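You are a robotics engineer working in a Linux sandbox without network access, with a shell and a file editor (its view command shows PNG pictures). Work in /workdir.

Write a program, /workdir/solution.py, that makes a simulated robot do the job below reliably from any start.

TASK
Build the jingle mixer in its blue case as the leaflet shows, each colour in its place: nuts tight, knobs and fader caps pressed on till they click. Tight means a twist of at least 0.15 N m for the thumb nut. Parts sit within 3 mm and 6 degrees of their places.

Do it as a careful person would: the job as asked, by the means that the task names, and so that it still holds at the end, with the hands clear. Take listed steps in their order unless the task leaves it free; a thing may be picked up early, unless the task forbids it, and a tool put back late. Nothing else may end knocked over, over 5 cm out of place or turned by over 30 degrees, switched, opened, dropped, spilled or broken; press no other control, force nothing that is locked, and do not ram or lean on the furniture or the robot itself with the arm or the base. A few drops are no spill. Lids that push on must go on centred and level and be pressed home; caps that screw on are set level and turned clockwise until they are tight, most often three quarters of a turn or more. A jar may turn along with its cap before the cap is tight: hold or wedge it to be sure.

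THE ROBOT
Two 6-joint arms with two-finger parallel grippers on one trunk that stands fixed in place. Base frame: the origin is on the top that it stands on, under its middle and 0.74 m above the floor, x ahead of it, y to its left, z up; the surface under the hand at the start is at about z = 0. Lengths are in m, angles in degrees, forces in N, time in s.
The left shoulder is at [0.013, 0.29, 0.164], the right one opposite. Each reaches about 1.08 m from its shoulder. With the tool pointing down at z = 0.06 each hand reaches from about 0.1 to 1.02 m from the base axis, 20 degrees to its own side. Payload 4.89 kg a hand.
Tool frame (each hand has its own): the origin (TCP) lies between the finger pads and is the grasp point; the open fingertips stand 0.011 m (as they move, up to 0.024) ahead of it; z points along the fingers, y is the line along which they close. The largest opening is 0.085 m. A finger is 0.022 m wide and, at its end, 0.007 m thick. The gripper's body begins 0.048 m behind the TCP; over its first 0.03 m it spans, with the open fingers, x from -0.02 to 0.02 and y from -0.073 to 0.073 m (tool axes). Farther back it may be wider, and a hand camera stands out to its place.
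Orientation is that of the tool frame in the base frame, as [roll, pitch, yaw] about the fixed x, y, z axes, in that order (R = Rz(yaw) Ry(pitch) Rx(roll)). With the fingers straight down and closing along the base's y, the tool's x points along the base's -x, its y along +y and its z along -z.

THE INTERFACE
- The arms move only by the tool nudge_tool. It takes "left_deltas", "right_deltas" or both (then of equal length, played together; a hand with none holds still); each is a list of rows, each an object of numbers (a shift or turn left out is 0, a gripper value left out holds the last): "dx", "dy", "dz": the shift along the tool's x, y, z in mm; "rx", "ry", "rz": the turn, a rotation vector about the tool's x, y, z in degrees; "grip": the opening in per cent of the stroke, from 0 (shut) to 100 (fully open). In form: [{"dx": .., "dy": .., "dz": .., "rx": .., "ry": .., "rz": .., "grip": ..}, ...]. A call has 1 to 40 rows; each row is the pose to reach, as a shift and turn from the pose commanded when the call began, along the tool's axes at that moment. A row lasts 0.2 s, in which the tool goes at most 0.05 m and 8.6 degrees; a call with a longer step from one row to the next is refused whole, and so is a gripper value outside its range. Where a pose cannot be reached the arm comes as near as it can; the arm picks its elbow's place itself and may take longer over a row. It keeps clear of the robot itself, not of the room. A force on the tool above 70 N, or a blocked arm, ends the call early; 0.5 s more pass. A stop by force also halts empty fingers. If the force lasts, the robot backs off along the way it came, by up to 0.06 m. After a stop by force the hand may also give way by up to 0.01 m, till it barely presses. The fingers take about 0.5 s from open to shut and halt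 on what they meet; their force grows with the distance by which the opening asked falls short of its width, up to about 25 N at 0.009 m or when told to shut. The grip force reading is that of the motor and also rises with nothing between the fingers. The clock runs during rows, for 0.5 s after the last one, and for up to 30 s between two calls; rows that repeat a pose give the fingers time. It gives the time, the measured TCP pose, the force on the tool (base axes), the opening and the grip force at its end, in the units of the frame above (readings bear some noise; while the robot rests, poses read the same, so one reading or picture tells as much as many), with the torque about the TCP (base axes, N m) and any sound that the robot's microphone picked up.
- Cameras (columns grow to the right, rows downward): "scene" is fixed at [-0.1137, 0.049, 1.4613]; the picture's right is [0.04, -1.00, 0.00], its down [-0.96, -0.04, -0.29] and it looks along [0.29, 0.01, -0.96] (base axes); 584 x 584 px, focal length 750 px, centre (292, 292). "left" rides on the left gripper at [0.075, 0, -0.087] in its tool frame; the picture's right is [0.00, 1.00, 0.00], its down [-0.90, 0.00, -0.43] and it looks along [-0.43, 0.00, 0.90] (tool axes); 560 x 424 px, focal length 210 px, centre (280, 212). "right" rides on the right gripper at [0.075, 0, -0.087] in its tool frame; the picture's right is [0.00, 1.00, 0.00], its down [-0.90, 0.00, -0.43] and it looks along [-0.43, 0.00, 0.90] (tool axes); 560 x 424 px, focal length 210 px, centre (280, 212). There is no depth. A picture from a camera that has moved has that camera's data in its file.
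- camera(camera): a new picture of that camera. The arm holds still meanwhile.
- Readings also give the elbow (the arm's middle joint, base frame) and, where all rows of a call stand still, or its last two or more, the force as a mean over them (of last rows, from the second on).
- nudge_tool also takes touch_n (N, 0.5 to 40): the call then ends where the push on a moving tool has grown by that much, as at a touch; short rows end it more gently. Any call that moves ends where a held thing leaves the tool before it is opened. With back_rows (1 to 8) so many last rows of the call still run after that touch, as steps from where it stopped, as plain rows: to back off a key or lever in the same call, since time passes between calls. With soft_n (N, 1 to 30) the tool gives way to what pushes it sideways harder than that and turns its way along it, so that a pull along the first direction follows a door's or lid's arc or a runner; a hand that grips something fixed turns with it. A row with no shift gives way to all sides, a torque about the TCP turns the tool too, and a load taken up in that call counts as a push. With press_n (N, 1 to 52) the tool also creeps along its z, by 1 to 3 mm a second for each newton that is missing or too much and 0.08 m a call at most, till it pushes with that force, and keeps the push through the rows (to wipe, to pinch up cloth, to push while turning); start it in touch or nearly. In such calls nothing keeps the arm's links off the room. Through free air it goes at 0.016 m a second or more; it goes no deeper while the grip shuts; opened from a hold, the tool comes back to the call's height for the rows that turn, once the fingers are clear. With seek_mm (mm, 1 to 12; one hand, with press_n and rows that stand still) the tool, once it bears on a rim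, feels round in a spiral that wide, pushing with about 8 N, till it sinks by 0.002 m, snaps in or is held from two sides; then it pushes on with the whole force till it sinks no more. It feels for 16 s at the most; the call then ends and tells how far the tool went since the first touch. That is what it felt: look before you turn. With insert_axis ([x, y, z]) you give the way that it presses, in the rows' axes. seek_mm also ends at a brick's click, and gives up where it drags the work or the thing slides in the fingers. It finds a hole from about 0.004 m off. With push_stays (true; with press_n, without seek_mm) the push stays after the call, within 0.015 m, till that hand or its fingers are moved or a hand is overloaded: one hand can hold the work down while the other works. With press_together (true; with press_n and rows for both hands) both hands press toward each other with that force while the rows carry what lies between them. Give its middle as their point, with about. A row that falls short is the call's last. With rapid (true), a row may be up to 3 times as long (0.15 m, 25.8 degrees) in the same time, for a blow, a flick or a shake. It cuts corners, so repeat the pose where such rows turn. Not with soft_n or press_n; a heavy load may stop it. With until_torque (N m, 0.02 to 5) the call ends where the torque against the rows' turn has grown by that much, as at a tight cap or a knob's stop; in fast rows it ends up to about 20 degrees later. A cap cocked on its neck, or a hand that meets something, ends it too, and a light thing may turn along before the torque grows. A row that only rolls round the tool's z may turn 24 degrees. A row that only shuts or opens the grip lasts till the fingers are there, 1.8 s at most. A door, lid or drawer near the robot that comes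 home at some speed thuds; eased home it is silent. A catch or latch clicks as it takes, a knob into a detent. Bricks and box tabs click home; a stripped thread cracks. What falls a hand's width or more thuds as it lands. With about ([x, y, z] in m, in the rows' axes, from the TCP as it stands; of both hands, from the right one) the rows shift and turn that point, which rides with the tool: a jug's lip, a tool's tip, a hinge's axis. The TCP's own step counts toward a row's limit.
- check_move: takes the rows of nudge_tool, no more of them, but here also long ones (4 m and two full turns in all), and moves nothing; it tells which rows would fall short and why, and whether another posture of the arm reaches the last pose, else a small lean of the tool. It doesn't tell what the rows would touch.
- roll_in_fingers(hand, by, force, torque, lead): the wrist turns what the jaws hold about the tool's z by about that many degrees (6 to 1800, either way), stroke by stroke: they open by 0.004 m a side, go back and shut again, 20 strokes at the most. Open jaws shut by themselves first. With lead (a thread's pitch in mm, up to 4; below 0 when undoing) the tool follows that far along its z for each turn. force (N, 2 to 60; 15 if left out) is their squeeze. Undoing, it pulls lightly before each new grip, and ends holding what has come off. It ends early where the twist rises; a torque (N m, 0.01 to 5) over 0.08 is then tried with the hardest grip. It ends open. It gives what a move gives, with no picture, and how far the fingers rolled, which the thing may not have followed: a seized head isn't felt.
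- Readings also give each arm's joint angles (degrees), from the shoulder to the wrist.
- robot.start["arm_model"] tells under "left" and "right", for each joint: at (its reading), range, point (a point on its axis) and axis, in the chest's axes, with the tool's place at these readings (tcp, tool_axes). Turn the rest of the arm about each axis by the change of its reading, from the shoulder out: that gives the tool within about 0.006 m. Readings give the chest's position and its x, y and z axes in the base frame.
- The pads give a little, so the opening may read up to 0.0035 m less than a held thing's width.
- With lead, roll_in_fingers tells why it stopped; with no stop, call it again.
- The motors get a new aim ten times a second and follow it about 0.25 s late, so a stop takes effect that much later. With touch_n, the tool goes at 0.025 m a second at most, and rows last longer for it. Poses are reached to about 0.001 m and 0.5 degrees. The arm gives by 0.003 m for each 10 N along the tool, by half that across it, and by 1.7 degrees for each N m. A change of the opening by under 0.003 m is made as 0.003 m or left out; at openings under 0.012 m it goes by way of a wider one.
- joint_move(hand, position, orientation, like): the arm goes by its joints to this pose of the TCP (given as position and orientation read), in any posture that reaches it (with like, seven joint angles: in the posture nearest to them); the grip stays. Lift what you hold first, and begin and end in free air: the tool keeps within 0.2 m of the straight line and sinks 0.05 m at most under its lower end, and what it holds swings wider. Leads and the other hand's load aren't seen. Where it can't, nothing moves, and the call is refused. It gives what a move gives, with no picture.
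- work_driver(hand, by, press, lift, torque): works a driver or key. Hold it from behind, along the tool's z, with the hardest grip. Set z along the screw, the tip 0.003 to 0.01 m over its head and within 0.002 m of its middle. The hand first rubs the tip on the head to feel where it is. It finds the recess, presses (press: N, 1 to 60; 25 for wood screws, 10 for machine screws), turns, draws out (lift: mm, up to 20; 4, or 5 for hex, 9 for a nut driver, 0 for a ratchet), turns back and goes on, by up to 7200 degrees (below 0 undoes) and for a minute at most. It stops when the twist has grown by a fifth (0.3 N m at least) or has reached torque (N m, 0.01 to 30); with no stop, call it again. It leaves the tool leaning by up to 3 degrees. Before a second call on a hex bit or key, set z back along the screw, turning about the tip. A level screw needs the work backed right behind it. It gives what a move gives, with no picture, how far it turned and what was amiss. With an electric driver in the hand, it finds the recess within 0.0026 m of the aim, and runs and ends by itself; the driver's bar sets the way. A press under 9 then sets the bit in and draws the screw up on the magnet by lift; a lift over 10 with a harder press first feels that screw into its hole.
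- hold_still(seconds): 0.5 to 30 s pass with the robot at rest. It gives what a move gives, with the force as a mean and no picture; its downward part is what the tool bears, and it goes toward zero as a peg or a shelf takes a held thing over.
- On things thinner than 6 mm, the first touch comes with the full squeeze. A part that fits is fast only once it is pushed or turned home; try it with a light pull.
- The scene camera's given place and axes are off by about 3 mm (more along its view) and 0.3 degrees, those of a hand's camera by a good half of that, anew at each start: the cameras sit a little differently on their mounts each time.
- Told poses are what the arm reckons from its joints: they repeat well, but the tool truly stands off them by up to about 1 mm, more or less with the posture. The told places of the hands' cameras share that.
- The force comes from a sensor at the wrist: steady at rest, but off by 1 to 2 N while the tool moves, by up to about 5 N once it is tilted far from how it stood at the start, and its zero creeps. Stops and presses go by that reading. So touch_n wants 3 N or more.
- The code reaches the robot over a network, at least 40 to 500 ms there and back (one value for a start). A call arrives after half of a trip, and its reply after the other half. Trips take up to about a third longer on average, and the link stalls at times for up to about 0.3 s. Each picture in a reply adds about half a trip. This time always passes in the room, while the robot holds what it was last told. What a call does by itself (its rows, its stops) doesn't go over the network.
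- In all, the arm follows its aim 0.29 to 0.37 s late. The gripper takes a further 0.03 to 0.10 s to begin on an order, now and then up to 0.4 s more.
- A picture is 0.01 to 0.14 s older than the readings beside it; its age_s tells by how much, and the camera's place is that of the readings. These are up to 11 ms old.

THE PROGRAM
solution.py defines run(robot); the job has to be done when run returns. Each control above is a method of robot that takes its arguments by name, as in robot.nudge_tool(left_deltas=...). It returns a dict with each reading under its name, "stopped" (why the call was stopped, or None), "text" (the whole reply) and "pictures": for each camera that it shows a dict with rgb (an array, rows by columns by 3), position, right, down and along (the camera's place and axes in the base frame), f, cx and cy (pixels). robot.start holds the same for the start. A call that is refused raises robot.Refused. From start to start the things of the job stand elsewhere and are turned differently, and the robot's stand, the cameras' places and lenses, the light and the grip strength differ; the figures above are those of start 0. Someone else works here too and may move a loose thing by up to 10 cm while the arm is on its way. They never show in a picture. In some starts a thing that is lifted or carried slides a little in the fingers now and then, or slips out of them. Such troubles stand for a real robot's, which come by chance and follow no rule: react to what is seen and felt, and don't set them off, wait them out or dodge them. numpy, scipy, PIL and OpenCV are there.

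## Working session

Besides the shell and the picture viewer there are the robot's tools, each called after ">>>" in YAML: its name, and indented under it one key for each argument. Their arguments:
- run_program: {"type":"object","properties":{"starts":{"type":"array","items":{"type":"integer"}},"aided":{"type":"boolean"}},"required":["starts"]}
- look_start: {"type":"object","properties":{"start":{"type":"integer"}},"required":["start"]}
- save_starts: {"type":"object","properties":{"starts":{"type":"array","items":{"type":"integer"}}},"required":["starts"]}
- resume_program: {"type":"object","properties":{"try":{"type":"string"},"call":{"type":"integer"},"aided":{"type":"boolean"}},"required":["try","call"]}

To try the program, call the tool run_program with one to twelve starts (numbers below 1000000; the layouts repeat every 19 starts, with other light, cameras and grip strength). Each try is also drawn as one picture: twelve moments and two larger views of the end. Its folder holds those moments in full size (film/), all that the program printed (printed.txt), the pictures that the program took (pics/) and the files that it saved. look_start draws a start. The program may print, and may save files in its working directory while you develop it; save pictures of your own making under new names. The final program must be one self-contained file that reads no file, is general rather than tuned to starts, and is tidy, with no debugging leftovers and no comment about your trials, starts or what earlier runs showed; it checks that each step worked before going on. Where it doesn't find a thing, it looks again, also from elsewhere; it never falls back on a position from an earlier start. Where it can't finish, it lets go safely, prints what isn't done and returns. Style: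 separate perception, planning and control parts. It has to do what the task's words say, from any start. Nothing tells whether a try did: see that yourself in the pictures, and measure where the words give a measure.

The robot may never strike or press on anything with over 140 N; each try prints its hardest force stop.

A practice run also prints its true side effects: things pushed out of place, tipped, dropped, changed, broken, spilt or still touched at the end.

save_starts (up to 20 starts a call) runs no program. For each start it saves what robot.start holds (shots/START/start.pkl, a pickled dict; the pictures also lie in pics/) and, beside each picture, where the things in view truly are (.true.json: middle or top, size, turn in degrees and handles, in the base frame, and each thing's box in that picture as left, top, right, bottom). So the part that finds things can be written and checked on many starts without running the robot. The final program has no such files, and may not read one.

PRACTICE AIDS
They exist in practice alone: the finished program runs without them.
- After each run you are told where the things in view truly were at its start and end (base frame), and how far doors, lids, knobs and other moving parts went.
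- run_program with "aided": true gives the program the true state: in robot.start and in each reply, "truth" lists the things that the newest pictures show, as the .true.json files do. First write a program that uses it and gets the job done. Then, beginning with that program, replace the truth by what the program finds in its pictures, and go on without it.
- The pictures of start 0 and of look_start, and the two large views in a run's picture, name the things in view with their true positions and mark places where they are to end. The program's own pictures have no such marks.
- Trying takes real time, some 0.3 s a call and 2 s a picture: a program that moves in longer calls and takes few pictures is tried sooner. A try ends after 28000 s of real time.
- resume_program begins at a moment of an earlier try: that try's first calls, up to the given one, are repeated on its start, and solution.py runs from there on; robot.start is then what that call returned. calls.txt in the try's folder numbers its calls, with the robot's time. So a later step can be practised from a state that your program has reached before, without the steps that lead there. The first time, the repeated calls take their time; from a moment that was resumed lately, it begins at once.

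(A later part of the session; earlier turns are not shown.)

```bash
cd /workdir; cat dev/p3a_reach.py dev/p3b_plans.py
```

```text
# ======================================================================================
# Planning
# ======================================================================================

TIP = 23.7
WRIST_BACK = 242.0
ROLL_LIMIT = 155.0
OPEN = 85.0
CARRY_Z = 115.0
FINGERS_DOWN = np.diag([-1.0, 1.0, -1.0])


def hand_pose(position, yaw=0.0, pitch=0.0):
    """Fingers down. At yaw 0 the camera is on the robot's side; pitch tips the fingers ahead."""
    return Pose(position, turn_z(yaw) @ rotation((0, -pitch, 0)) @ FINGERS_DOWN)


def hand_yaw(pose):
    R = pose.R @ FINGERS_DOWN
    return math.degrees(math.atan2(R[1, 0] - R[0, 1], R[0, 0] + R[1, 1]))


def backed(hand, distance):
    """The hand drawn back along its fingers."""
    return hand @ Pose((0, 0, -distance))


def backed_to(hand, z):
    return backed(hand, max(z - hand.p[2], 0) / abs(hand.R[2, 2]))


class Reach:
    """A rough model of one arm: which way it heads for a pose, and how its wrist must turn."""

    def __init__(self, model):
        points = 1000 * np.array(model["point"])
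        self.base = points[0, :2]
        self.offset = (points[5] - points[0]) @ model["axis"][1]

    def radius(self, pose):
        return norm(pose((0, 0, -WRIST_BACK))[:2] - self.base)

    def heading(self, pose):
        x, y = pose((0, 0, -WRIST_BACK))[:2] - self.base
        return math.degrees(math.atan2(y, x) - math.asin(np.clip(self.offset / math.hypot(x, y), -1, 1)))

    def roll(self, pose):
        return wrap(hand_yaw(pose) - self.heading(pose))

    def slack(self, pose):
        """How far the wrist is inside the ring that it can reach."""
        least = np.interp(pose.p[2], (30, 120), (250, 215))
        return min(self.radius(pose) - least, 890 - self.radius(pose))

    def likely(self, pose):
        return self.slack(pose) > 0 and abs(self.roll(pose)) < ROLL_LIMIT + 8

    def between(self, start, end, fractions, about):
        """Poses on the way. The point `about` goes straight, and the wrist turns the way that its range allows."""
        yaws = [self.heading(pose) + self.roll(pose) for pose in (start, end)]
        leans = [rotation_vector(turn_z(-yaw) @ pose.R @ FINGERS_DOWN) for yaw, pose in zip(yaws, (start, end))]
        ends = np.c_[[start(about), end(about)], leans, yaws]
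        return [Pose(mix[:3], turn_z(mix[6]) @ rotation(mix[3:6]) @ FINGERS_DOWN) @ Pose(np.negative(about))
                for mix in ends[0] + np.outer(fractions, ends[1] - ends[0])]

    def path(self, poses, step, turn, about=(0, 0, 0)):
        """The way through the poses, cut into steps no longer than the given ones."""
        path = []
        for start, end in itertools.pairwise(poses):
            rough = self.between(start, end, np.linspace(0, 1, 9), about)
            need = 8 * max(max(a.distance(b) / step, a.angle(b) / turn) for a, b in itertools.pairwise(rough))
            count = max(1, math.ceil(need))
            path += self.between(start, end, np.arange(1, count + 1) / count, about)
        return path


@dataclass
class Block:
    """A box or an upright cylinder, placed by the middle of its foot."""
    pose: Pose
    size: tuple
    is_round: bool = False


def part_block(part):
    return Block(part.pose, part.kind.size, not part.kind.symmetry)


def wall_blocks(frame, size, height, thickness):
    length, width = size
    return [Block(frame @ Pose.flat(0, (across - thickness) / 2 * side, 0), (along, thickness, height))
            for frame, along, across in ((frame, length, width), (frame @ Pose.flat(0, 0, 0, 90), width, length))
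            for side in (-1, 1)]


def mixer_blocks(bench):
    def standing(spots, size, is_round=False):
        return [Block(bench.deck @ Pose.flat(*spot, 0), size, is_round) for spot in spots]

    blocks = wall_blocks(bench.deck, CASE_SIZE, RIM_Z, 4) + [part_block(part) for part in bench.fitted()]
    blocks += standing(STUDS, (6, 6, STUD_Z), True) + standing(SHAFTS, (6, 6, SHAFT_Z), True)
    blocks += standing(LEVERS, (5, 9, LEVER_Z))
    if bench.top is PANEL:
        handles = standing([(-HANDLE_U, 0), (HANDLE_U, 0)], (*HANDLE_SIZE[:2], PANEL_Z + HANDLE_SIZE[2]))
        return blocks + handles + standing([(0, 0)], (*PANEL_SIZE, PANEL_Z))
    faders = standing([(u, SLOT_V) for u in COLUMNS], (12, 52, BOARD_Z + 9))
    return blocks + faders + standing([(0, 0)], (*BOARD_SIZE, BOARD_Z))


class Obstacles:
    """All that the hands must keep clear of, but for one part."""

    def __init__(self, bench, bases, but=None):
        blocks = [Block(Pose((0, 0, -100)), (4000, 4000, 100)),
                  Block(bench.leaflet @ Pose((0, LEAFLET_SIZE[1] / 2, -20)), (*np.add(LEAFLET_SIZE, 10), 23))]
        blocks += [Block(Pose((0, 0, 0)), size, True) for size in ((96, 96, 45), (72, 72, 900))]
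        blocks += [Block(Pose((*base, 0)), (170, 170, 240), True) for base in bases]
        blocks += mixer_blocks(bench) + [part_block(part) for part in bench.loose if part is not but]
        if bench.tray:
            blocks += [Block(bench.tray, (*TRAY_SIZE, TRAY_FLOOR_Z))]
            blocks += wall_blocks(bench.tray, TRAY_SIZE, TRAY_RIM_Z, 4)
        self.middles = np.array([block.pose((0, 0, block.size[2] / 2)) for block in blocks])[:, None]
        self.axes = np.array([block.pose.R for block in blocks])
        self.halves = np.array([block.size for block in blocks])[:, None] / 2
        self.radii = self.halves[..., 0] * [[block.is_round] for block in blocks]

    def clearance(self, points):
        excess = abs((points - self.middles) @ self.axes) - self.halves
        flat = excess[..., :2] + self.radii[..., None]
        side = norm(np.maximum(flat, 0)) + np.minimum(flat.max(-1), 0) - self.radii
        return np.maximum(side, excess[..., 2]).min()


def hand_points(opening, narrowest=None):
    """Points on the hand, in its own axes, with the fingers anywhere between the two openings."""
    inner = (opening if narrowest is None else narrowest) / 2
    fingers = [(x, side * y, TIP - height)
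               for height, thickness in ((0, 7), (5, 9), (10, 12), (15, 14), (30, 20), (45, 32), (70, 45))
               for y in np.linspace(inner, opening / 2 + thickness, 5 if height == 0 else 2)
               for x in (-11, -4, 4, 11) for side in (-1, 1)]
    camera = list(itertools.product((55, 100), (-25, 25), (-70, -120)))
    return np.vstack([fingers, camera, ring(48, -90), ring(48, -150), ring(60, -200), ring(60, -290)])


HAND_POINTS = hand_points(60, 20)
PINCH = 7.0
TIP_HEIGHT = {PAD: 10.0, NUT: 4.0, KNOB: 6.5, CAP: 4.5}


@dataclass
class Grasp:
    """Where the hand takes a part, how the part then sits in it, and whether it can be fitted like that."""
    hand: Pose
    hold: Pose
    width: float
    opening: float
    direct: bool
    merit: float


# From plain to awkward: the leans, sideways offsets, extra heights, skews and spare openings to try.
GRASP_STYLES = (((0,), (0,), (0,), (0,), (14, 7)),
                ((0,), (0, -3.5, 3.5, -7, 7), (0, 3), (0,), (14, 7)),
                ((-15, 15), (0, -5, 5), (1, 4), (0,), (14, 7)),
                ((-30, 30, -42, 42), (0,), (3, 6), (0, -25, 25), (14, 7)))


def grasps_in_style(part, pitch, offset, rise, skew, play):
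    """The grasps of one style all round a part. Fingers that come askew turn the part square as they shut."""
    kind = part.kind
    if skew and not kind.symmetry:
        return
    for turn in range(0, 360, 90 if kind.symmetry else 15):
        pinch = hand_pose(part.pose((0, 0, TIP_HEIGHT[kind] + rise + PINCH)), part.pose.yaw + turn + skew, pitch)
        hand = pinch @ Pose((offset, 0, PINCH - TIP))
        gripped = part.pose @ Pose.flat(0, 0, 0, skew if kind.symmetry else turn)
        width = kind.size[1 if turn % 180 == 0 else 0]
        direct = pitch == 0 and width == kind.size[0] and abs(offset) <= (0 if kind is NUT else 4)
        yield Grasp(hand, hand.inverse() @ gripped, width, width + play + abs(skew) / 3, direct,
                    play / 7 + 2 * direct - abs(pitch) / 12 - abs(skew) / 25)


@dataclass(eq=False)
class Plate:
    """The board or the panel: its height in the case, and where and how wide the fingers take it."""
    thing: Large
    z: float
    grips: list
    width: float
    fingertips_down: bool


BOARD_PLATE = Plate(BOARD, BOARD_Z, [backed(hand_pose((*SHAFTS[5], 24), yaw, pitch), TIP - 4)
                                     for yaw in (90, 45, 135, -90) for pitch in (0, -12, -24)], 6, False)
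PANEL_PLATE = Plate(PANEL, PANEL_Z, [hand_pose((u, v, TIP), yaw) for u in (HANDLE_U, -HANDLE_U)
                                     for v, yaw in ((18, 90), (-18, -90))], 10, True)
PLATE_CARRY_Z = 80.0


class Planner:
    """Chooses grasps, routes and spots for one arm."""

    def __init__(self, bench, reach, bases):
        self.bench, self.reach, self.bases = bench, reach, bases

    def obstacles(self, but=None):
        return Obstacles(self.bench, self.bases, but)

    def routes(self, start, goal):
        """Ways from above the start to above the goal, the shortest first."""
        obstacles = self.obstacles()
        ends = [backed_to(pose, CARRY_Z) for pose in (start, goal)]
        axes = [ends[0].R, self.reach.between(*ends, [0.5], (0, 0, 0))[0].R, ends[1].R]
        hubs = [Pose((self.bench.deck.p[0] + x, y, CARRY_Z + 15), R)
                for x in (-60, 30, 100) for y in (-260, -150, -60) for R in axes]
        hubs.sort(key=lambda hub: sum(max(hub.distance(end), 5 * hub.angle(end)) for end in ends))
        room = min(12, *(obstacles.clearance(end(HAND_POINTS)) - 3 for end in ends))
        slack = min(15, *(self.reach.slack(end) - 3 for end in ends))
        for route in [ends] + [[ends[0], hub, ends[1]] for hub in hubs]:
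            if all(self.reach.slack(pose) > slack and obstacles.clearance(pose(HAND_POINTS)) > room
                   for pose in self.reach.path(route, 30, 15)):
                yield route

    def grasps(self, part):
        """Grasps of a loose part, the best first: from straight above if it can be, else leaning."""
        obstacles = self.obstacles(but=part)
        for styles in GRASP_STYLES:
            rated = []
            for grasp in (grasp for style in itertools.product(*styles) for grasp in grasps_in_style(part, *style)):
                hand = grasp.hand
                if self.reach.likely(hand):
                    room = obstacles.clearance(hand(hand_points(grasp.opening, grasp.width)))
                    side_room = obstacles.clearance(hand(hand_points(grasp.opening + 8) * (1.3, 1, 1)))
                    merit = (min(room, 3) + min(side_room, 3) / 2 + grasp.merit
                             + min(self.reach.slack(hand), 30) / 12 - abs(hand_yaw(hand) - 20) / 90)
                    if room > 1.2:
                        rated.append((merit, grasp))
            chosen = []
            for _, grasp in sorted(rated, key=lambda pair: -pair[0]):
                if len(chosen) < 8 and all(grasp.hand.angle(other.hand) > 10 for other in chosen):
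                    chosen.append(grasp)
                    yield grasp

    def turns(self, place, hold):
        """The turns in which a held part can go to its place, the best first."""
        obstacles = self.obstacles()
        points = hand_points(place.kind.size[0] + 6)[:, None] + oblong(5, 5) @ np.eye(2, 3)

        def merit(turn):
            hand = place.pose(self.bench.deck, turn) @ hold.inverse()
            camera_aside = norm((hand((75, 0, 0)) - self.bench.deck.p)[:2])
            return (min(obstacles.clearance(hand(points.reshape(-1, 3))), 2) - camera_aside / 50
                    - abs(hand_yaw(hand) - 20) / 120 - 100 * (not self.reach.likely(hand)))

        return sorted(range(0, 360, int(place.kind.symmetry or 15)), key=merit, reverse=True)[:4]

    def rests(self, part, hand):
        """Hand poses that stand a held part upright on a free spot, the best first."""
        obstacles = self.obstacles()
        upright = (hand @ part.pose).levelled()
        rated = []
        for x, y in itertools.product(range(160, 520, 20), range(-400, 0, 20)):
            z = self.bench.support((x, y, 0))
            if z in (0, TRAY_FLOOR_Z) and self.reach.slack(hand_pose((x, y, 30))) > 40:
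                room = sum(obstacles.clearance(ring(radius, z + 5, 24) + (x, y, 0)) > 3 for radius in range(0, 56, 7))
                rated += [(room - norm(hand.p[:2] - (x, y)) / 300, (x, y, z))] * bool(room > 4)
        for _, point in sorted(rated, reverse=True)[:6]:
            for turn in (0, -45, 45, -90, 90, 180):
                rest = Pose.flat(*point, upright.yaw + turn) @ part.pose.inverse()
                if self.reach.likely(rest) and obstacles.clearance(rest.raised(4)(hand_points(40))) > 2:
                    yield rest

    def lowest_spin(self, hand, opening):
        """The lowest height at which the hand can turn all the way round, here."""
        obstacles = self.obstacles()
        points = np.vstack([hand_pose(hand.p * (1, 1, 0), yaw)(hand_points(opening)) for yaw in range(0, 360, 15)])
        heights = np.arange(PANEL_Z + TIP + TIP_HEIGHT[NUT], hand.p[2], 0.5)
        return next((z for z in heights if obstacles.clearance(points + z * UP) > 1.5), hand.p[2])

    def plate_grips(self, plate, pose):
        """The grips by which the plate can be taken to the case, the best first."""
        start, rated = pose.levelled().at_height(PLATE_CARRY_Z), []
        for grip in plate.grips:
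            plan = self.reach.likely(pose @ grip) and self.plate_route(start, self.bench.deck, grip.inverse())
            if plan:
                rated.append((plan[1] + (180 - grip.tilt) / 2 - min(self.reach.slack(pose @ grip), 25) / 2, grip))
        return [grip for _, grip in sorted(rated, key=lambda pair: pair[0])]

    def plate_route(self, start, goal, hold):
        """Hand poses that bring a held plate from its start to beside its goal, and their cost; or None."""
        obstacles = self.obstacles()
        outline = hold(Edges.rectangle((0, 0), PANEL_SIZE, 0, LUMA, pitch=20).points)
        points = np.vstack([HAND_POINTS, outline])
        beside = Pose((max(goal.p[0], 320), goal.p[1] + 290, start.p[2]), goal.R)
        spots = [(self.bench.deck.p[0] + x, y, start.p[2]) for y in (450, 550, 650) for x in (140, 200)]
        for stops in [[]] + [[Pose(spot, start.R), Pose(spot, goal.R)] for spot in spots]:
            route = [pose @ hold.inverse() for pose in (start, *stops, beside, goal.at_height(start.p[2]))]
            path = route[:1] + self.reach.path(route, 30, 10, hold.p)
            rolls = [self.reach.roll(pose) for pose in path]
            farthest = max(self.bench.leaflet.p[0] + 180, route[0](outline)[:, 0].max() + 2)
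            room = min(15, obstacles.clearance(route[0](points)) - 2)
            if abs(np.diff(rolls)).max() < 90 and all(
                    self.reach.likely(pose) and pose(outline)[:, 0].max() < farthest
                    and obstacles.clearance(pose(points)) > room for pose in path):
                return route[1:-1], len(path)
        return None
```

```bash
cd /workdir; cat dev/p4a_control.py dev/p4b_skills.py
```

```text
# ======================================================================================
# Control
# ======================================================================================

class Rig:
    """The robot, with its newest readings and the number of clicks that it has heard."""

    def __init__(self, robot):
        self.robot = robot
        self.readings = robot.start
        self.clicks = 0
        self.left, self.right = Arm(self, "left"), Arm(self, "right")

    def call(self, control, **arguments):
        try:
            self.readings = getattr(self.robot, control)(**arguments)
        except self.robot.Refused as refusal:
            raise Setback(f"the robot refused a move: {refusal}") from refusal
        self.clicks += any(line.startswith("heard") and ("snap" in line or "click" in line)
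                           for line in self.readings["text"].splitlines())
        return self.readings


class Arm:
    """One arm with its gripper and camera. aim is the pose that it was last told to reach."""

    def __init__(self, rig, side):
        self.rig, self.side = rig, side
        self.reach = Reach(rig.robot.start["arm_model"][side])
        self.aim = self.pose
        self.mount = np.zeros(6)

    def reading(self, name):
        return np.array(self.rig.readings[f"{self.side}_{name}"], float)

    @property
    def pose(self):
        axes = Rotation.from_euler("xyz", self.reading("orientation"), degrees=True)
        return Pose(1000 * self.reading("position"), axes.as_matrix())

    @property
    def opening(self):
        return 1000 * float(self.reading("gripper_width"))

    def look(self):
        picture = self.rig.robot.camera(camera=self.side)["pictures"][self.side]
        return View(picture, self.opening, self.mount)

    def rows(self, path, grip=None):
        rows = []
        for pose in path:
            step = self.aim.inverse() @ pose
            row = dict(zip(("dx", "dy", "dz", "rx", "ry", "rz"), map(float, (*step.p, *rotation_vector(step.R)))))
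            rows.append(row if grip is None else {**row, "grip": float(100 * grip / OPEN)})
        return rows

    def reaches(self, *poses, grip=None):
        rows = self.rows(self.reach.path([self.aim, *poses], 120, 45), grip)
        try:
            return "fall short" not in self.rig.robot.check_move(**{f"{self.side}_deltas": rows})["text"]
        except self.rig.robot.Refused:
            return False

    def nudge(self, rows, end, **options):
        """Runs rows that lead to the pose `end`. Returns why they were stopped, or None."""
        reply = self.rig.call("nudge_tool", **{f"{self.side}_deltas": rows}, **options)
        stop = reply["stopped"] or ("out of reach" if "out of reach" in reply["text"] else None)
        self.aim = self.pose if stop or "press_n" in options else end
        return stop

    def follow(self, path, grip=None, **options):
        """Runs the path, one pose a row. Returns why it was stopped, or None."""
        stop = None
        while path and not stop:
            count = next((i for i, pose in enumerate(path) if i == 40 or self.aim.angle(pose) > 170), len(path))
            stop = self.nudge(self.rows(path[:count], grip), path[count - 1], **options)
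            path = path[count:]
        return stop

    def glide(self, path, grip=None):
        """Runs a path through free air and comes to rest."""
        stop = self.follow(path + path[-1:], grip)
        if stop:
            raise Setback(f"the {self.side} arm was stopped: {stop}")
        if self.aim.distance(self.pose) > 0.9 or self.aim.angle(self.pose) > 0.45:
            self.aim = self.pose

    def move(self, *poses, step=40.0, turn=8.0, grip=None, about=(0, 0, 0)):
        self.glide(self.reach.path([self.aim, *poses], step, turn, about), grip)

    def line_up(self, pose):
        """Moves to a pose near by, and makes up for what the arm then misses it by."""
        self.move(pose, step=8, turn=3)
        if norm((self.pose.p - pose.p)[:2]) > 0.45:
            self.aim = self.pose
            self.move(pose.raised(2), pose)

    def feel(self, pose, step, grip=None):
        """Moves towards the pose till something is touched. Tells whether it was."""
        return bool(self.follow(self.reach.path([self.aim, pose], step, 4), grip, touch_n=4.5))

    def press(self, force, rows=3, **options):
        self.follow([self.aim] * rows, press_n=force, insert_axis=(-UP @ self.aim.R).tolist(), **options)

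    def grip(self, opening):
        self.follow([self.aim] * 2, opening)

    def roll(self, angle, step, sink=0.0, openings=None, **options):
        """Turns clockwise about the fingers' own axis, with the grip set to two openings before and after."""
        count = max(1, math.ceil(abs(angle) / step))
        rows = [{"rz": float(angle * k / count), "dz": float(sink * k / count)} for k in range(1, count + 1)]
        if openings:
            before, after = ({"grip": float(100 * opening / OPEN)} for opening in openings)
            rows = [before, *rows, {**rows[-1], **after}]
        return self.nudge(rows, self.aim @ Pose.flat(0, 0, sink, angle), **options)


class Worker:
    """What both arms can do."""

    def __init__(self, arm, bench):
        self.arm, self.bench = arm, bench
        self.planner = Planner(bench, arm.reach, [arm.rig.left.reach.base, arm.rig.right.reach.base])

    def rise(self, z=CARRY_Z, grip=None):
        if self.arm.aim.p[2] < z - 1:
            self.arm.move(backed_to(self.arm.aim, z), step=20, grip=grip)

    def search(self, thing, viewpoints, heights=(None,)):
        """Looks for a large thing from one viewpoint after another."""
        for viewpoint in viewpoints:
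            self.arm.move(viewpoint, grip=OPEN)
            view = self.arm.look()
            for z in heights:
                pose = thing.find(view, z)
                if pose:
                    return pose
        raise Setback(f"the {thing.name} was not found")

    def calibrate(self):
        """Finds the case, and from it how the camera sits on this hand. Returns the case's pose."""
        side = -np.sign(self.arm.reach.base[1])
        case = self.search(CASE, CASE_VIEWPOINTS)
        views = []
        for offset, yaw, pitch in (((0, -60 * side, 200), 0, 0), ((0, 0, 130), -60 * side, 0), ((0, 0, 130), 0, -20),
                                   ((-30, 40 * side, 120), 0, 20), ((0, 0, 130), 100 * side, 0)):
            self.arm.move(hand_pose(case.at_height(0).p + offset, yaw, pitch))
            views.append(self.arm.look())
        mount = calibrate_mount(views, CASE.edges, case)
        case = fit_edges(views, CASE.edges, case, LEVEL).pose
        if not all(CASE.refine(view, case) for view in views):
            raise Setback("the case moved while it was measured")
        self.arm.mount = mount
        return case.at_height(0)


CASE_VIEWPOINTS = [hand_pose(point) for point in ((330, 70, 260), (330, -20, 280), (330, 160, 280), (260, 70, 300))]
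PLATE_VIEWPOINTS = [hand_pose(point) for point in
                    ((340, 420, 240), (540, 420, 280), (440, 420, 320), (400, 560, 300), (540, 560, 300),
                     (330, 280, 300))]


class PlateLayer(Worker):
    """Lays the board and the panel on the studs, with the left arm."""

    def __init__(self, arm, bench):
        super().__init__(arm, bench)
        self.hold = None

    def come(self):
        self.arm.move(hand_pose((380, 400, max(self.arm.aim.p[2], 250))), grip=OPEN)

    def park(self):
        self.rise(150)
        self.come()
        self.arm.move(hand_pose((193, 840, 350), 60))

    def find(self, plate):
        viewpoints = PLATE_VIEWPOINTS[plate is PANEL_PLATE:] + PLATE_VIEWPOINTS[:1] + CASE_VIEWPOINTS[:1]
        return self.search(plate.thing, viewpoints, (RACK_Z, 3, 42))

    def choose_grip(self, plate, pose):
        for grip in self.planner.plate_grips(plate, pose):
            if self.arm.reaches(backed_to(pose @ grip, 200), pose @ grip):
                return grip
        raise Setback(f"the {plate.thing.name} cannot be carried from where it lies")

    def pick(self, plate):
        arm = self.arm
        pose = self.find(plate)
        grip = self.choose_grip(plate, pose)
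        arm.move(backed_to(pose @ grip, 200), backed(pose @ grip, 70), grip=plate.width + 18)
        pose = plate.thing.track(arm.look(), pose)
        if not pose:
            raise Setback(f"the {plate.thing.name} is no longer where it was")
        hand = pose @ grip
        arm.move(backed(hand, 28), step=15)
        if arm.feel(backed(hand, 4 * plate.fingertips_down), 5):
            raise Setback(f"the fingers met something over the {plate.thing.name}")
        if plate.fingertips_down:
            arm.feel(backed(hand, -2), 1)
        arm.grip(0)
        self.hold = arm.pose.inverse() @ pose
        self.check_grip(plate)
        arm.move(arm.aim.raised(PLATE_CARRY_Z - pose.p[2]), step=8)

    def check_grip(self, plate):
        if abs(self.arm.opening - plate.width) > 3.5:
            raise Setback(f"the {plate.thing.name} is not in the fingers")

    def measure_hold(self, plate):
        """Sees how the plate hangs in the fingers now. Returns its pose."""
        self.check_grip(plate)
        view, guess = self.arm.look(), self.arm.pose @ self.hold
        fits = (fit_edges([view], plate.thing.edges, self.arm.pose @ Pose((0, 0, 0), rotation(sag)) @ self.hold, FREE,
                          (12, 8, 5, 3, 2, 1.5))
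                for sag in ((0, 0, 0), (6, 0, 0), (-6, 0, 0), (0, 7, 0), (0, -7, 0)))
        pose = next((fit.pose for fit in fits if plate.thing.trusts(fit)), None) or plate.thing.find(view, guess.p[2])
        if not pose:
            raise Setback(f"the {plate.thing.name} has slid in the fingers")
        self.hold = self.arm.pose.inverse() @ pose
        return pose

    def bring(self, plate):
        """Carries the plate to beside the case."""
        start = self.measure_hold(plate).levelled().at_height(PLATE_CARRY_Z)
        plan = self.planner.plate_route(start, self.bench.deck, self.hold)
        if not plan:
            raise Setback(f"there is no way to the case with the {plate.thing.name}")
        self.arm.move(start @ self.hold.inverse(), *plan[0], step=22, turn=6, about=self.hold.p)

    def lay(self, plate, case):
        """Lowers the plate on the studs. Tells whether it went down; if not, it is lifted again."""
        arm = self.arm
        arm.move(case.raised(PLATE_CARRY_Z) @ self.hold.inverse(), step=22, turn=6)
        self.measure_hold(plate)
        arm.move(case.raised(SHAFT_Z + 10) @ self.hold.inverse(), step=8, turn=3)
        self.measure_hold(plate)
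        arm.line_up(case.raised(SHAFT_Z + 6) @ self.hold.inverse())
        for attempt in range(4):
            arm.feel(arm.aim.raised(plate.z - 2.5 - (arm.pose @ self.hold).p[2]), 2)
            pose = self.measure_hold(plate)
            if pose.p[2] < plate.z + 2 and pose.tilt < 1.5:
                return True
            if attempt < 3:
                arm.press(8, seek_mm=3 + attempt)
        arm.move(arm.aim.raised(PLATE_CARRY_Z - pose.p[2]), step=6)
        return False

    def release(self):
        self.arm.grip(self.arm.opening + 12)
        self.hold = None
        self.rise(130)

    def is_laid(self, plate, case):
        self.arm.move(hand_pose(case.p + (40, 0, 150)), grip=OPEN)
        pose = plate.thing.track(self.arm.look(), case.raised(plate.z))
        return bool(pose) and abs(pose.p[2] - plate.z) < 1.8 and pose.tilt < 1 and pose.angle(case) < 5

    def let_go(self):
        """Puts down what the hand may still hold, away from the case."""
        arm = self.arm
        if self.hold and arm.opening > 3:
            pose = arm.pose @ self.hold
            spot = Pose.flat(max(pose.p[0], 340), max(pose.p[1], self.bench.deck.p[1] + 330), PLATE_CARRY_Z, pose.yaw)
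            hold, self.hold = self.hold, None
            arm.move(arm.aim.raised(PLATE_CARRY_Z - pose.p[2]), spot @ hold.inverse(), step=15, turn=4)
            arm.feel(spot.at_height(0) @ hold.inverse(), 3)
        self.release()


PART_VIEWPOINTS = [((90, -270, 200), 0), ((-30, -230, 190), 0), ((-130, -200, 190), 90),
                   ((170, -400, 200), 0), ((-220, -230, 200), 120), ((30, -380, 170), 60), ((-110, -60, 170), 90),
                   ((70, -170, 150), -40), ((-80, -260, 150), 160), ((20, -260, 140), 90), ((30, 0, 170), 0),
                   ((-110, 110, 170), 90), ((30, 180, 200), 60)]
NUT_OPENING = 33.0


class Fitter(Worker):
    """Fetches the small parts and fits them, with the right arm. `held` is a part in the hand's axes."""

    def __init__(self, arm, bench):
        super().__init__(arm, bench)
        self.held = None
        self.strength = 25.0

    def travel(self, goal, *further, grip=None):
        """Goes up, across and down to the goal, if it and the further poses can be reached. Tells whether."""
        arm = self.arm
        routes = itertools.islice(self.planner.routes(arm.aim, goal), 3)
        route = next((route for route in routes if arm.reaches(*route, goal, *further, grip=grip)), None)
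        if route:
            legs = (([arm.aim, route[0]], 20), (route, 42), ([route[-1], goal], 16))
            arm.glide([pose for poses, step in legs for pose in arm.reach.path(poses, step, 8.2)], grip)
        return route is not None

    def park(self):
        """Waits aside, with the camera on the case."""
        self.rise()
        self.arm.move(hand_pose((self.bench.deck.p[0] + 50, -200, 200), 40), hand_pose((380, -380, 260), 100, 20),
                      grip=OPEN)

    def read_leaflet(self):
        x, y, _ = self.bench.deck.p
        self.bench.leaflet = self.search(LEAFLET, [hand_pose((x + dx, y + dy, 220), 0, 30)
                                                   for dx, dy in ((40, -130), (0, -60), (20, -220), (0, 40))])
        for offset in ((-65, 0, 75), (-50, 25, 80), (-80, -30, 90)):
            self.arm.move(hand_pose(self.bench.leaflet(PLAN_MIDDLE) + offset, 0, 30))
            view = self.arm.look()
            self.bench.leaflet = LEAFLET.track(view, self.bench.leaflet) or self.bench.leaflet
            plan = read_plan(view, self.bench.leaflet)
            if plan:
                return plan
        raise Setback("the colours in the leaflet could not be read")

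    def views_round(self, viewpoints):
        """Looks at the loose parts from one viewpoint after another."""
        for offset, yaw in viewpoints:
            viewpoint = hand_pose(self.bench.deck.p + offset, yaw)
            outward = unit(np.r_[viewpoint.p[:2] - self.arm.reach.base, 0])
            if self.travel(viewpoint.shifted(outward * max(20 - self.arm.reach.slack(viewpoint), 0)), grip=OPEN):
                view = self.arm.look()
                tray = self.bench.tray
                tray = tray and TRAY.refine(view, tray) or TRAY.find(view) or tray
                self.bench.tray = tray and tray.at_height(0)
                yield self.bench.note_parts(view)

    def survey(self):
        list(self.views_round(PART_VIEWPOINTS[:3]))

    def find_deck(self):
        """Looks at the mixer from above."""
        self.travel(hand_pose(self.bench.deck.p + (40, 0, 150)), grip=OPEN)
        if not self.bench.note_deck(self.arm.look()):
            thing, z = (PANEL, PANEL_Z) if self.bench.top is PANEL else (CASE, RIM_Z)
            self.bench.deck = self.search(thing, CASE_VIEWPOINTS, (z,)).levelled().at_height(0)

    def locate(self, kind, colour):
        views = self.views_round(PART_VIEWPOINTS)
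        while not self.bench.stock(kind, colour):
            if next(views, None) is None:
                raise Setback(f"no {colour} {kind.name} was found")
        return max(self.bench.stock(kind, colour), key=lambda part: part.quality - part.pose.distance(self.arm.aim) / 900)

    def approach(self, kind, colour):
        """Brings the hand over a part of this sort. Returns the part, as seen from there, and its grasp."""
        for _ in range(6):
            part = self.locate(kind, colour)
            grasp = next((grasp for grasp in self.planner.grasps(part)
                          if self.travel(backed(grasp.hand, 42), grasp.hand, grip=max(grasp.opening, 45))), None)
            if grasp:
                seen = [other for other in self.bench.note_parts(self.arm.look())
                        if (other.kind, other.colour) == (kind, colour) and other.pose.distance(part.pose) < 10]
                for other in seen:
                    for better in self.planner.grasps(other):
                        if better.hand.angle(grasp.hand) < 25:
                            return other, better
            self.bench.forget(part)
        raise Setback(f"the hand could not get at a {colour} {kind.name}")

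    def pick(self, kind, colour):
        """Takes up a part. Tells whether it sits in the fingers so that it can be fitted."""
        arm = self.arm
        part, grasp = self.approach(kind, colour)
        arm.move(backed(grasp.hand, kind.height), step=15, grip=grasp.opening)
        self.bench.forget(part)
        if arm.feel(grasp.hand, 5) and arm.pose.distance(grasp.hand) > 2:
            raise Setback(f"the fingers met something beside the {kind.name}")
        arm.grip(0)
        if abs(arm.opening - grasp.width) > 3:
            raise Setback(f"the fingers missed the {kind.name}")
        self.strength = float(arm.reading("finger_force"))
        self.held = replace(part, pose=Pose(arm.pose.inverse()(part.pose.p) * (1, 0, 1), grasp.hold.R))
        return grasp.direct

    def put_down(self):
        """Stands the held part on a free spot."""
        arm, part = self.arm, self.held
        rest = next((rest for rest in self.planner.rests(part, arm.aim) if self.travel(rest.raised(14), rest)), None)
        if not rest:
            raise Setback(f"there is no free spot for the {part.kind.name}")
        arm.feel(rest.raised(-8), 2.5)
        self.bench.loose.append(replace(part, pose=rest @ part.pose))
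        self.release(12)

    def release(self, play):
        self.arm.grip(min(self.arm.opening + play, OPEN))
        self.held = None
        self.rise()

    def let_go(self):
        if self.held and self.arm.opening > 8:
            self.put_down()
        else:
            self.release(8)

    def offer(self, place):
        """Carries the held part over its place and lowers it till it bears."""
        arm, bench = self.arm, self.bench
        drop = ENTRY_Z[place.kind] - SEAT_Z[place.kind]

        def hand(turn):
            return place.pose(bench.deck, turn) @ self.held.pose.inverse()

        turn = next((turn for turn in self.planner.turns(place, self.held.pose)
                     if self.travel(hand(turn).raised(drop + 16), hand(turn))), None)
        if turn is None:
            raise Setback(f"the place of the {place.kind.name} is out of reach")
        view = arm.look()
        hold = held_pose(view, arm.pose, self.held)
        if not hold:
            raise Setback(f"the {place.kind.name} has slid in the fingers")
        if not bench.note_deck(view):
            raise Setback("the mixer is no longer where it was")
        self.held.pose = hold
        arm.line_up(hand(turn).raised(drop + 3))
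        arm.feel(hand(turn).raised(-2), 1.5 if drop < 9 else 2.2)

    def foot_height(self):
        return (self.arm.pose @ self.held.pose).p[2]

    def sink(self, z, force):
        """Feels round, if need be, till the held part's foot is below this height."""
        if self.foot_height() > z:
            self.arm.press(force, seek_mm=3)
        if self.foot_height() > z:
            raise Setback(f"the {self.held.kind.name} did not go on")

    def seat_pad(self):
        self.sink(SEAT_Z[PAD] + 1.5, 8)
        self.release(5)

    def press_on(self, place):
        """Presses a knob or cap on till it clicks; from above, if it only slides in the fingers."""
        arm, clicks = self.arm, self.arm.rig.clicks
        self.sink(ENTRY_Z[place.kind] - 4, 10)
        if arm.rig.clicks == clicks:
            arm.press(25, rows=5)
        top = (arm.pose @ self.held.pose).at_height(SEAT_Z[place.kind] + place.kind.height)
        self.release(8)
        if arm.rig.clicks == clicks:
            hand = Pose(top.p + TIP * UP, arm.aim.R)
            arm.move(hand.raised(14), step=10, grip=0)
            arm.feel(hand.raised(-2), 2.5)
            arm.press(32, rows=7)
            is_home = arm.pose.p[2] < hand.p[2] + 0.5
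            self.rise(grip=45)
            if arm.rig.clicks == clicks and not is_home:
                raise Setback(f"the {place.kind.name} did not click")

    def squeeze(self, force):
        """The opening to ask for, to grip a nut with about this force."""
        return NUT.size[0] - 9 * force / self.strength

    def screw_down(self):
        """Runs the held nut down in light, quick strokes, then tries it and nips it up with a firm grip."""
        arm = self.arm
        self.sink(STUD_Z - 1.5, 8)
        lowest = self.planner.lowest_spin(arm.pose, NUT_OPENING)

        def regrip(roll, force):
            sink = min(arm.pose.p[2] - lowest - 0.9, 0)
            arm.roll(arm.reach.roll(arm.pose) - roll, 23.8, sink, (NUT_OPENING, self.squeeze(force)))
            if abs(arm.opening - NUT.size[0]) > 1.6:
                raise Setback("the nut is not on its stud")

        arm.grip(self.squeeze(15))
        for _ in range(14):
            angle = arm.reach.roll(arm.pose) + ROLL_LIMIT
            if arm.roll(angle, 23.8, angle / 360, until_torque=0.11):
                regrip(max(arm.reach.roll(arm.pose), -40), 27)
                if arm.roll(70, 5, until_torque=0.18):
                    arm.roll(30, 5)
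                    return self.release(8)
            regrip(ROLL_LIMIT, 15)
        raise Setback("the nut did not get tight")

    def fit(self, place):
        for _ in range(3):
            if self.pick(place.kind, place.colour):
                break
            self.put_down()
        else:
            raise Setback(f"the {place.kind.name} could not be gripped squarely")
        self.offer(place)
        if place.kind is PAD:
            self.seat_pad()
        elif place.kind is NUT:
            self.screw_down()
        else:
            self.press_on(place)
        self.confirm(place)

    def confirm(self, place):
        """Looks whether the part sits in its place; if it does not seem to, also from other sides."""
        for yaw in (None, 0, 90, 170):
            if yaw is None or self.travel(hand_pose(place.pose(self.bench.deck).at_height(CARRY_Z).p, yaw), grip=OPEN):
                view = self.arm.look()
                if self.bench.note_deck(view) and self.bench.shows_filled(view, place):
                    place.filled = True
                    return
        raise Setback(f"the {place.kind.name} does not sit in its place")
```

```bash
cd /workdir; cat dev/p5_job.py dev/dbg.py dev/sm.sh dev/lg.sh dev/vw.py dev/dv.py tmp/t13.py; ls runs | tail -8
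```

```text
# ======================================================================================
# The job
# ======================================================================================

class Job:
    """The leaflet's steps, in their order."""

    def __init__(self, robot):
        self.rig, self.bench = Rig(robot), Bench()
        self.layer = PlateLayer(self.rig.left, self.bench)
        self.fitter = Fitter(self.rig.right, self.bench)

    def steps(self):
        return [("reading the leaflet and finding the parts", self.prepare),
                ("the circuit board", lambda: self.lay(BOARD_PLATE)),
                ("the jingle pads", lambda: self.fit_all(PAD)),
                ("the front panel", lambda: self.lay(PANEL_PLATE)),
                ("the thumb nuts", lambda: self.fit_all(NUT)),
                ("the knobs", lambda: self.fit_all(KNOB)),
                ("the fader caps", lambda: self.fit_all(CAP))]

    @staticmethod
    def persist(action, *remedies, attempts=6):
        """Does the action; after a setback, first the remedies and then the action again."""
        for attempt in range(attempts):
            try:
                for remedy in remedies if attempt else ():
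                    remedy()
                return action()
            except Setback as setback:
                print(f"Setback: {setback}.")
                if attempt == attempts - 1:
                    raise

    def prepare(self):
        for worker in (self.layer, self.fitter):
            worker.rise(345)
        self.layer.park()
        self.rig.right.move(hand_pose((330, -150, 345)))
        self.bench.deck = self.persist(self.fitter.calibrate, attempts=3)
        plan = {NUT: NUT.colours * len(STUDS), **self.persist(self.fitter.read_leaflet, attempts=2)}
        self.bench.places = [Place(kind, colour, spot)
                             for kind, spots in ((PAD, FRAMES), (NUT, STUDS), (KNOB, SHAFTS), (CAP, LEVERS))
                             for spot, colour in zip(spots, plan[kind])]
        self.persist(self.fitter.survey, attempts=2)

    def lay(self, plate):
        self.fitter.park()
        self.layer.come()
        if plate is BOARD_PLATE:
            self.persist(self.layer.calibrate, attempts=3)
        self.persist(lambda: self.try_to_lay(plate), self.layer.let_go)
        self.bench.top = plate.thing
        self.layer.park()
        self.persist(self.fitter.find_deck, attempts=2)

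    def try_to_lay(self, plate):
        layer = self.layer
        case = layer.search(CASE, [hand_pose(self.bench.deck.p + (40, 0, 170)), *CASE_VIEWPOINTS]).at_height(0)
        layer.pick(plate)
        layer.bring(plate)
        seen = CASE.find(self.rig.right.look())
        if seen and (seen.at_height(0).distance(case) > 6 or seen.angle(case) > 3):
            case = seen.at_height(0)
        self.bench.deck = case
        if not (layer.lay(plate, case) or layer.lay(plate, case)):
            raise Setback(f"the {plate.thing.name} did not go down on the studs")
        layer.release()
        if not layer.is_laid(plate, case):
            raise Setback(f"the {plate.thing.name} does not lie flat in its place")

    def fit_all(self, kind):
        for place in self.bench.places:
            if place.kind is kind:
                self.persist(lambda: self.fitter.fit(place), self.fitter.let_go, self.fitter.find_deck)

    def withdraw(self):
        for action in (self.fitter.let_go, self.layer.let_go, lambda: self.fitter.rise(200)):
            try:
                action()
            except Setback as setback:
                print(f"While letting go: {setback}.")


def run(robot):
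    job = Job(robot)
    steps = job.steps()
    try:
        while steps:
            steps[0][1]()
            steps.pop(0)
        print("The mixer is built.")
    except Setback as setback:
        print(f"Stopped, because {setback}. Not done: {'; '.join(name for name, _ in steps)}.")
    job.withdraw()

import pickle, time
np.set_printoptions(suppress=True, linewidth=200, precision=2)
_STD = ('t:', 'left_', 'right_', 'chest', 'left joints', 'right joints')
_N = [0]; _T0 = time.time()
_LOG = open('log.txt', 'w')
def log(*a): print(*a, file=_LOG, flush=True)
def ps(p): return f'{p.p.round(1)} yaw {p.yaw:.2f} tilt {p.tilt:.2f}'
def hs(p): return f'{p.p.round(1)} yaw {hand_yaw(p):.1f} lean {np.degrees(p.R[:2,2]).round(1)}'
class _Spy:
    def __init__(s, robot):
        s._r = robot; s.start = robot.start; s.Refused = robot.Refused; s.last = robot.start; s.truth = []
        if 'left_position' not in s.start: s.start = robot.hold_still(seconds=0.5); _N[0] += 1
        if 'arm_model' not in s.start:
            s.start = dict(s.start, arm_model={h: dict(point=[[.06, k*.42, 0]]+[[.5, k*(.42-.1336), 0]]*6, axis=[[0, 1, 0]]*7) for h, k in (('left', 1), ('right', -1))})
    def __getattr__(s, name):
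        def f(**kw):
            _N[0] += 1
            r = getattr(s._r, name)(**kw)
            if name == 'camera':
                c = kw['camera']; s.truth = r.get('truth', [])
                m = getattr(_RIG[0], c).mount if c != 'scene' else None
                pickle.dump(dict(r, read={k: v for k, v in s.last.items() if k not in ('pictures', 'truth')}, mount=m), open(f'v{_N[0]:03d}.pkl', 'wb'))
                log(_N[0], 'camera', c)
            elif name == 'check_move': log(_N[0], 'check', r['text'][:110])
            else:
                s.last = r
                h = kw.get('hand') or ('left' if 'left_deltas' in kw else 'right')
                P = Pose(1000*np.array(r[h+'_position']), Rotation.from_euler('xyz', r[h+'_orientation'], degrees=True).as_matrix())
                ex = [l.replace("the force on the tool changed by as much as was asked; the commanded pose now lies on the row's line, as far along as the tool got",'TOUCH').replace('stopped in row','stop') for l in r['text'].split('\n') if not l.startswith(_STD)]
                log(_N[0], f"t{r['t']:.0f}/{time.time()-_T0:.0f}", h[0], name[:5], {k: v for k, v in kw.items() if 'deltas' not in k and k != 'hand'} or '', hs(P), 'F', r[h+'_force'], 'T', r[h+'_wrist_torque'], 'w', round(1000*r[h+'_gripper_width'], 1), r[h+'_finger_force'], ex or '')
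            return r
        return f
_RIG = [None]
_init = Rig.__init__
def _new(s, robot): _RIG[0] = s; _init(s, _Spy(robot))
Rig.__init__ = _new
def truth(*names):
    T = [t for t in _RIG[0].robot.truth if any(n in t['name'] for n in names)]
    for t in T: log('   true', t['name'], t['centre'], t['yaw'], t['tilt'], t['foot_top_z'])
    return T
import builtins
def print(*a, **k):
    builtins.print(*a, **k)
    if 'file' not in k: log('##', *a)
def _wrap(cls, name, show):
    f = getattr(cls, name) if cls else globals()[name]
    def g(*a, **k):
        r = f(*a, **k)
        try: log('  >', name, show(a, r))
        except Exception as e: log('  > logerr', name, e)
        return r
    if cls: setattr(cls, name, g)
    else: globals()[name] = g
def _near(p):
    T = [t for t in _RIG[0].robot.truth if norm(1000*np.array(t['centre'][:2])-p[:2]) < 12]
    return [(t['name'], t['centre'][:2], t['yaw'], t['tilt'], t['foot_top_z']) for t in T]
_wrap(None, 'calibrate_mount', lambda a, r: r)
_wrap(None, 'held_pose', lambda a, r: (a[2].kind.name, a[2].pose.p, (lambda f: (f.pose.p-a[2].pose.p, round(f.share, 2), f.count))(fit_edges([a[0].within(a[1])], OUTLINES[a[2].kind], a[2].pose, (0,), (4, 2.5, 2)))))
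_wrap(Bench, 'note_deck', lambda a, r: (r, ps(a[0].deck)))
_wrap(Bench, 'note_parts', lambda a, r: (len(r), len(a[0].loose)))
_wrap(Bench, 'shows_filled', lambda a, r: (r, (lambda s: (lambda p: (p.pose.p-s.p, round(p.pose.angle(s), 1), round(p.quality, 2), _near(s.p)))(fit_part(a[1], a[2].kind, a[2].colour, s)))(a[2].pose(a[0].deck))))
_wrap(Fitter, 'approach', lambda a, r: (r[0].colour, r[0].kind.name, ps(r[0].pose), round(r[0].quality, 2), r[1].direct, _near(r[0].pose.p)))
_wrap(Fitter, 'offer', lambda a, r: (round(a[0].foot_height(), 1), ((a[0].arm.pose @ a[0].held.pose).p - a[1].pose(a[0].bench.deck).p)))
_wrap(PlateLayer, 'measure_hold', lambda a, r: (ps(r), _near(r.p)))
_wrap(Worker, 'search', lambda a, r: (a[1].name, ps(r)))
np.set_printoptions(legacy='1.25')
#!/bin/sh
# sm.sh run pattern : summary lines
cd /workdir; d=$(ls -dt runs/${1:-*}*/ | head -1); grep -E "${2:-^  >|^##}" $d/log.txt | sed 's/array//g; s/ T \[[^]]*\]//; s/nudge//; s/lean \[[^]]*\] //; s/, .insert_axis.: \[[^]]*\]//; s/; the commanded pose is now the measured one//; s/ tilt 0.00//; s/  */ /g' | cut -c1-${3:-170}
#!/bin/sh
# last run's log
cd /workdir; d=$(ls -dt runs/*/ | head -1); echo $d; grep -v camera $d/log.txt | sed 's/ T \[[^]]*\]//; s/nudge//' | cut -c1-${1:-170}
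import sys,cv2,numpy as np,pickle,glob,os
# vw.py cols scale crop(x0,y0,x1,y1 or -) run n...   -> tmp/a.png
cols,sc,crop,run=int(sys.argv[1]),float(sys.argv[2]),sys.argv[3],sys.argv[4]
run=max(glob.glob('/workdir/runs/*'),key=os.path.getmtime) if run=='-' else glob.glob(f'/workdir/runs/{run}')[0]
F=[f'{run}/v{int(n):03d}.pkl' for n in sys.argv[5:]] or sorted(glob.glob(run+'/v*.pkl'))
I=[]
for f in F:
    im=list(pickle.load(open(f,'rb'))['pictures'].values())[0]['rgb'][::-1,::-1,::-1]
    if crop!='-': x0,y0,x1,y1=map(int,crop.split(',')); im=im[y0:y1,x0:x1]
    im=cv2.resize(im,None,fx=sc,fy=sc,interpolation=cv2.INTER_CUBIC if sc>1 else cv2.INTER_AREA)
    cv2.putText(im,f[-8:-4],(5,15),0,0.5,(255,255,0),1); I.append(im)
while len(I)%cols: I.append(I[0]*0)
cv2.imwrite('/workdir/tmp/a.png',np.vstack([np.hstack(I[i:i+cols]) for i in range(0,len(I),cols)]))
import sys, glob, pickle, time
src=''.join(open(f).read() for f in sorted(glob.glob('/workdir/dev/p[0-9]*.py')))
open('/workdir/tmp/_all.py','w').write(src)
sys.path.insert(0,'/workdir/tmp')
from _all import *
np.set_printoptions(suppress=True, linewidth=200, precision=2)
def load(f, mount=np.zeros(6)):
    d=pickle.load(open(f,'rb')); h=list(d['pictures'])[0]
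    v=View(d['pictures'][h], 1000*d['read'][h+'_gripper_width'] if 'read' in d else 85., d.get('mount',mount))
    v.truth=d.get('truth',[]); v.read=d.get('read'); v.hand=h; return v
def ps(p): return f'{p.p.round(1)} yaw {p.yaw:.1f} tilt {p.tilt:.1f}'
def tr(v,name): return [t for t in v.truth if name in t['name']]
from ov import *
import re
run=sys.argv[1]
L=open(f'{run}/log.txt').read().split('\n'); I=[]
for i,l in enumerate(L):
    if '> held_pose' in l:
        n=int(L[i-1].split()[0]); v=load(f'{run}/v{n:03d}.pkl'); r=v.read
        H=Pose(1000*np.array(r['right_position']),Rotation.from_euler('xyz',r['right_orientation'],degrees=True).as_matrix())
        kind=next(k for k in KINDS if f"'{k.name}'" in l); p=np.array(eval(re.search(r'array\((\[.*?\])',l).group(1)))
        R=(turn_z(0 if kind is not CAP else 90)@FINGERS_DOWN).T
        w=v.within(H); part=Part(kind,'red',Pose(p,R)); f=fit_edges([w],OUTLINES[kind],part.pose,(0,),(4,2.5,2))
        I.append(crop(w,replace(part,pose=f.pose),3,36,label=f'{n} {f.pose.p[0]-p[0]:.1f} {f.share:.2f}'))
        if kind is not PAD:
            T=tr(v,'panel'); P=Pose.flat(270,110,PANEL_Z,-90)
            a=fit_edges([v],PANEL.edges,P,FLAT,(5,3,2,1.5)); b=fit_edges([v],PANEL.edges,a.pose,FREE,(3,2,1.5)); u=a.pose.inverse()(H.p)*(1,1,0)
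            print(n,round(hand_yaw(H)),ps(a.pose),round(a.share,2),'|',ps(b.pose),round(b.share,2),(b.pose(u)-a.pose(u)).round(1))
save(I,7)
020_start0
021_start0
022_start0
023_start0
024_start0
025_start0
026_start0
027_start0
```

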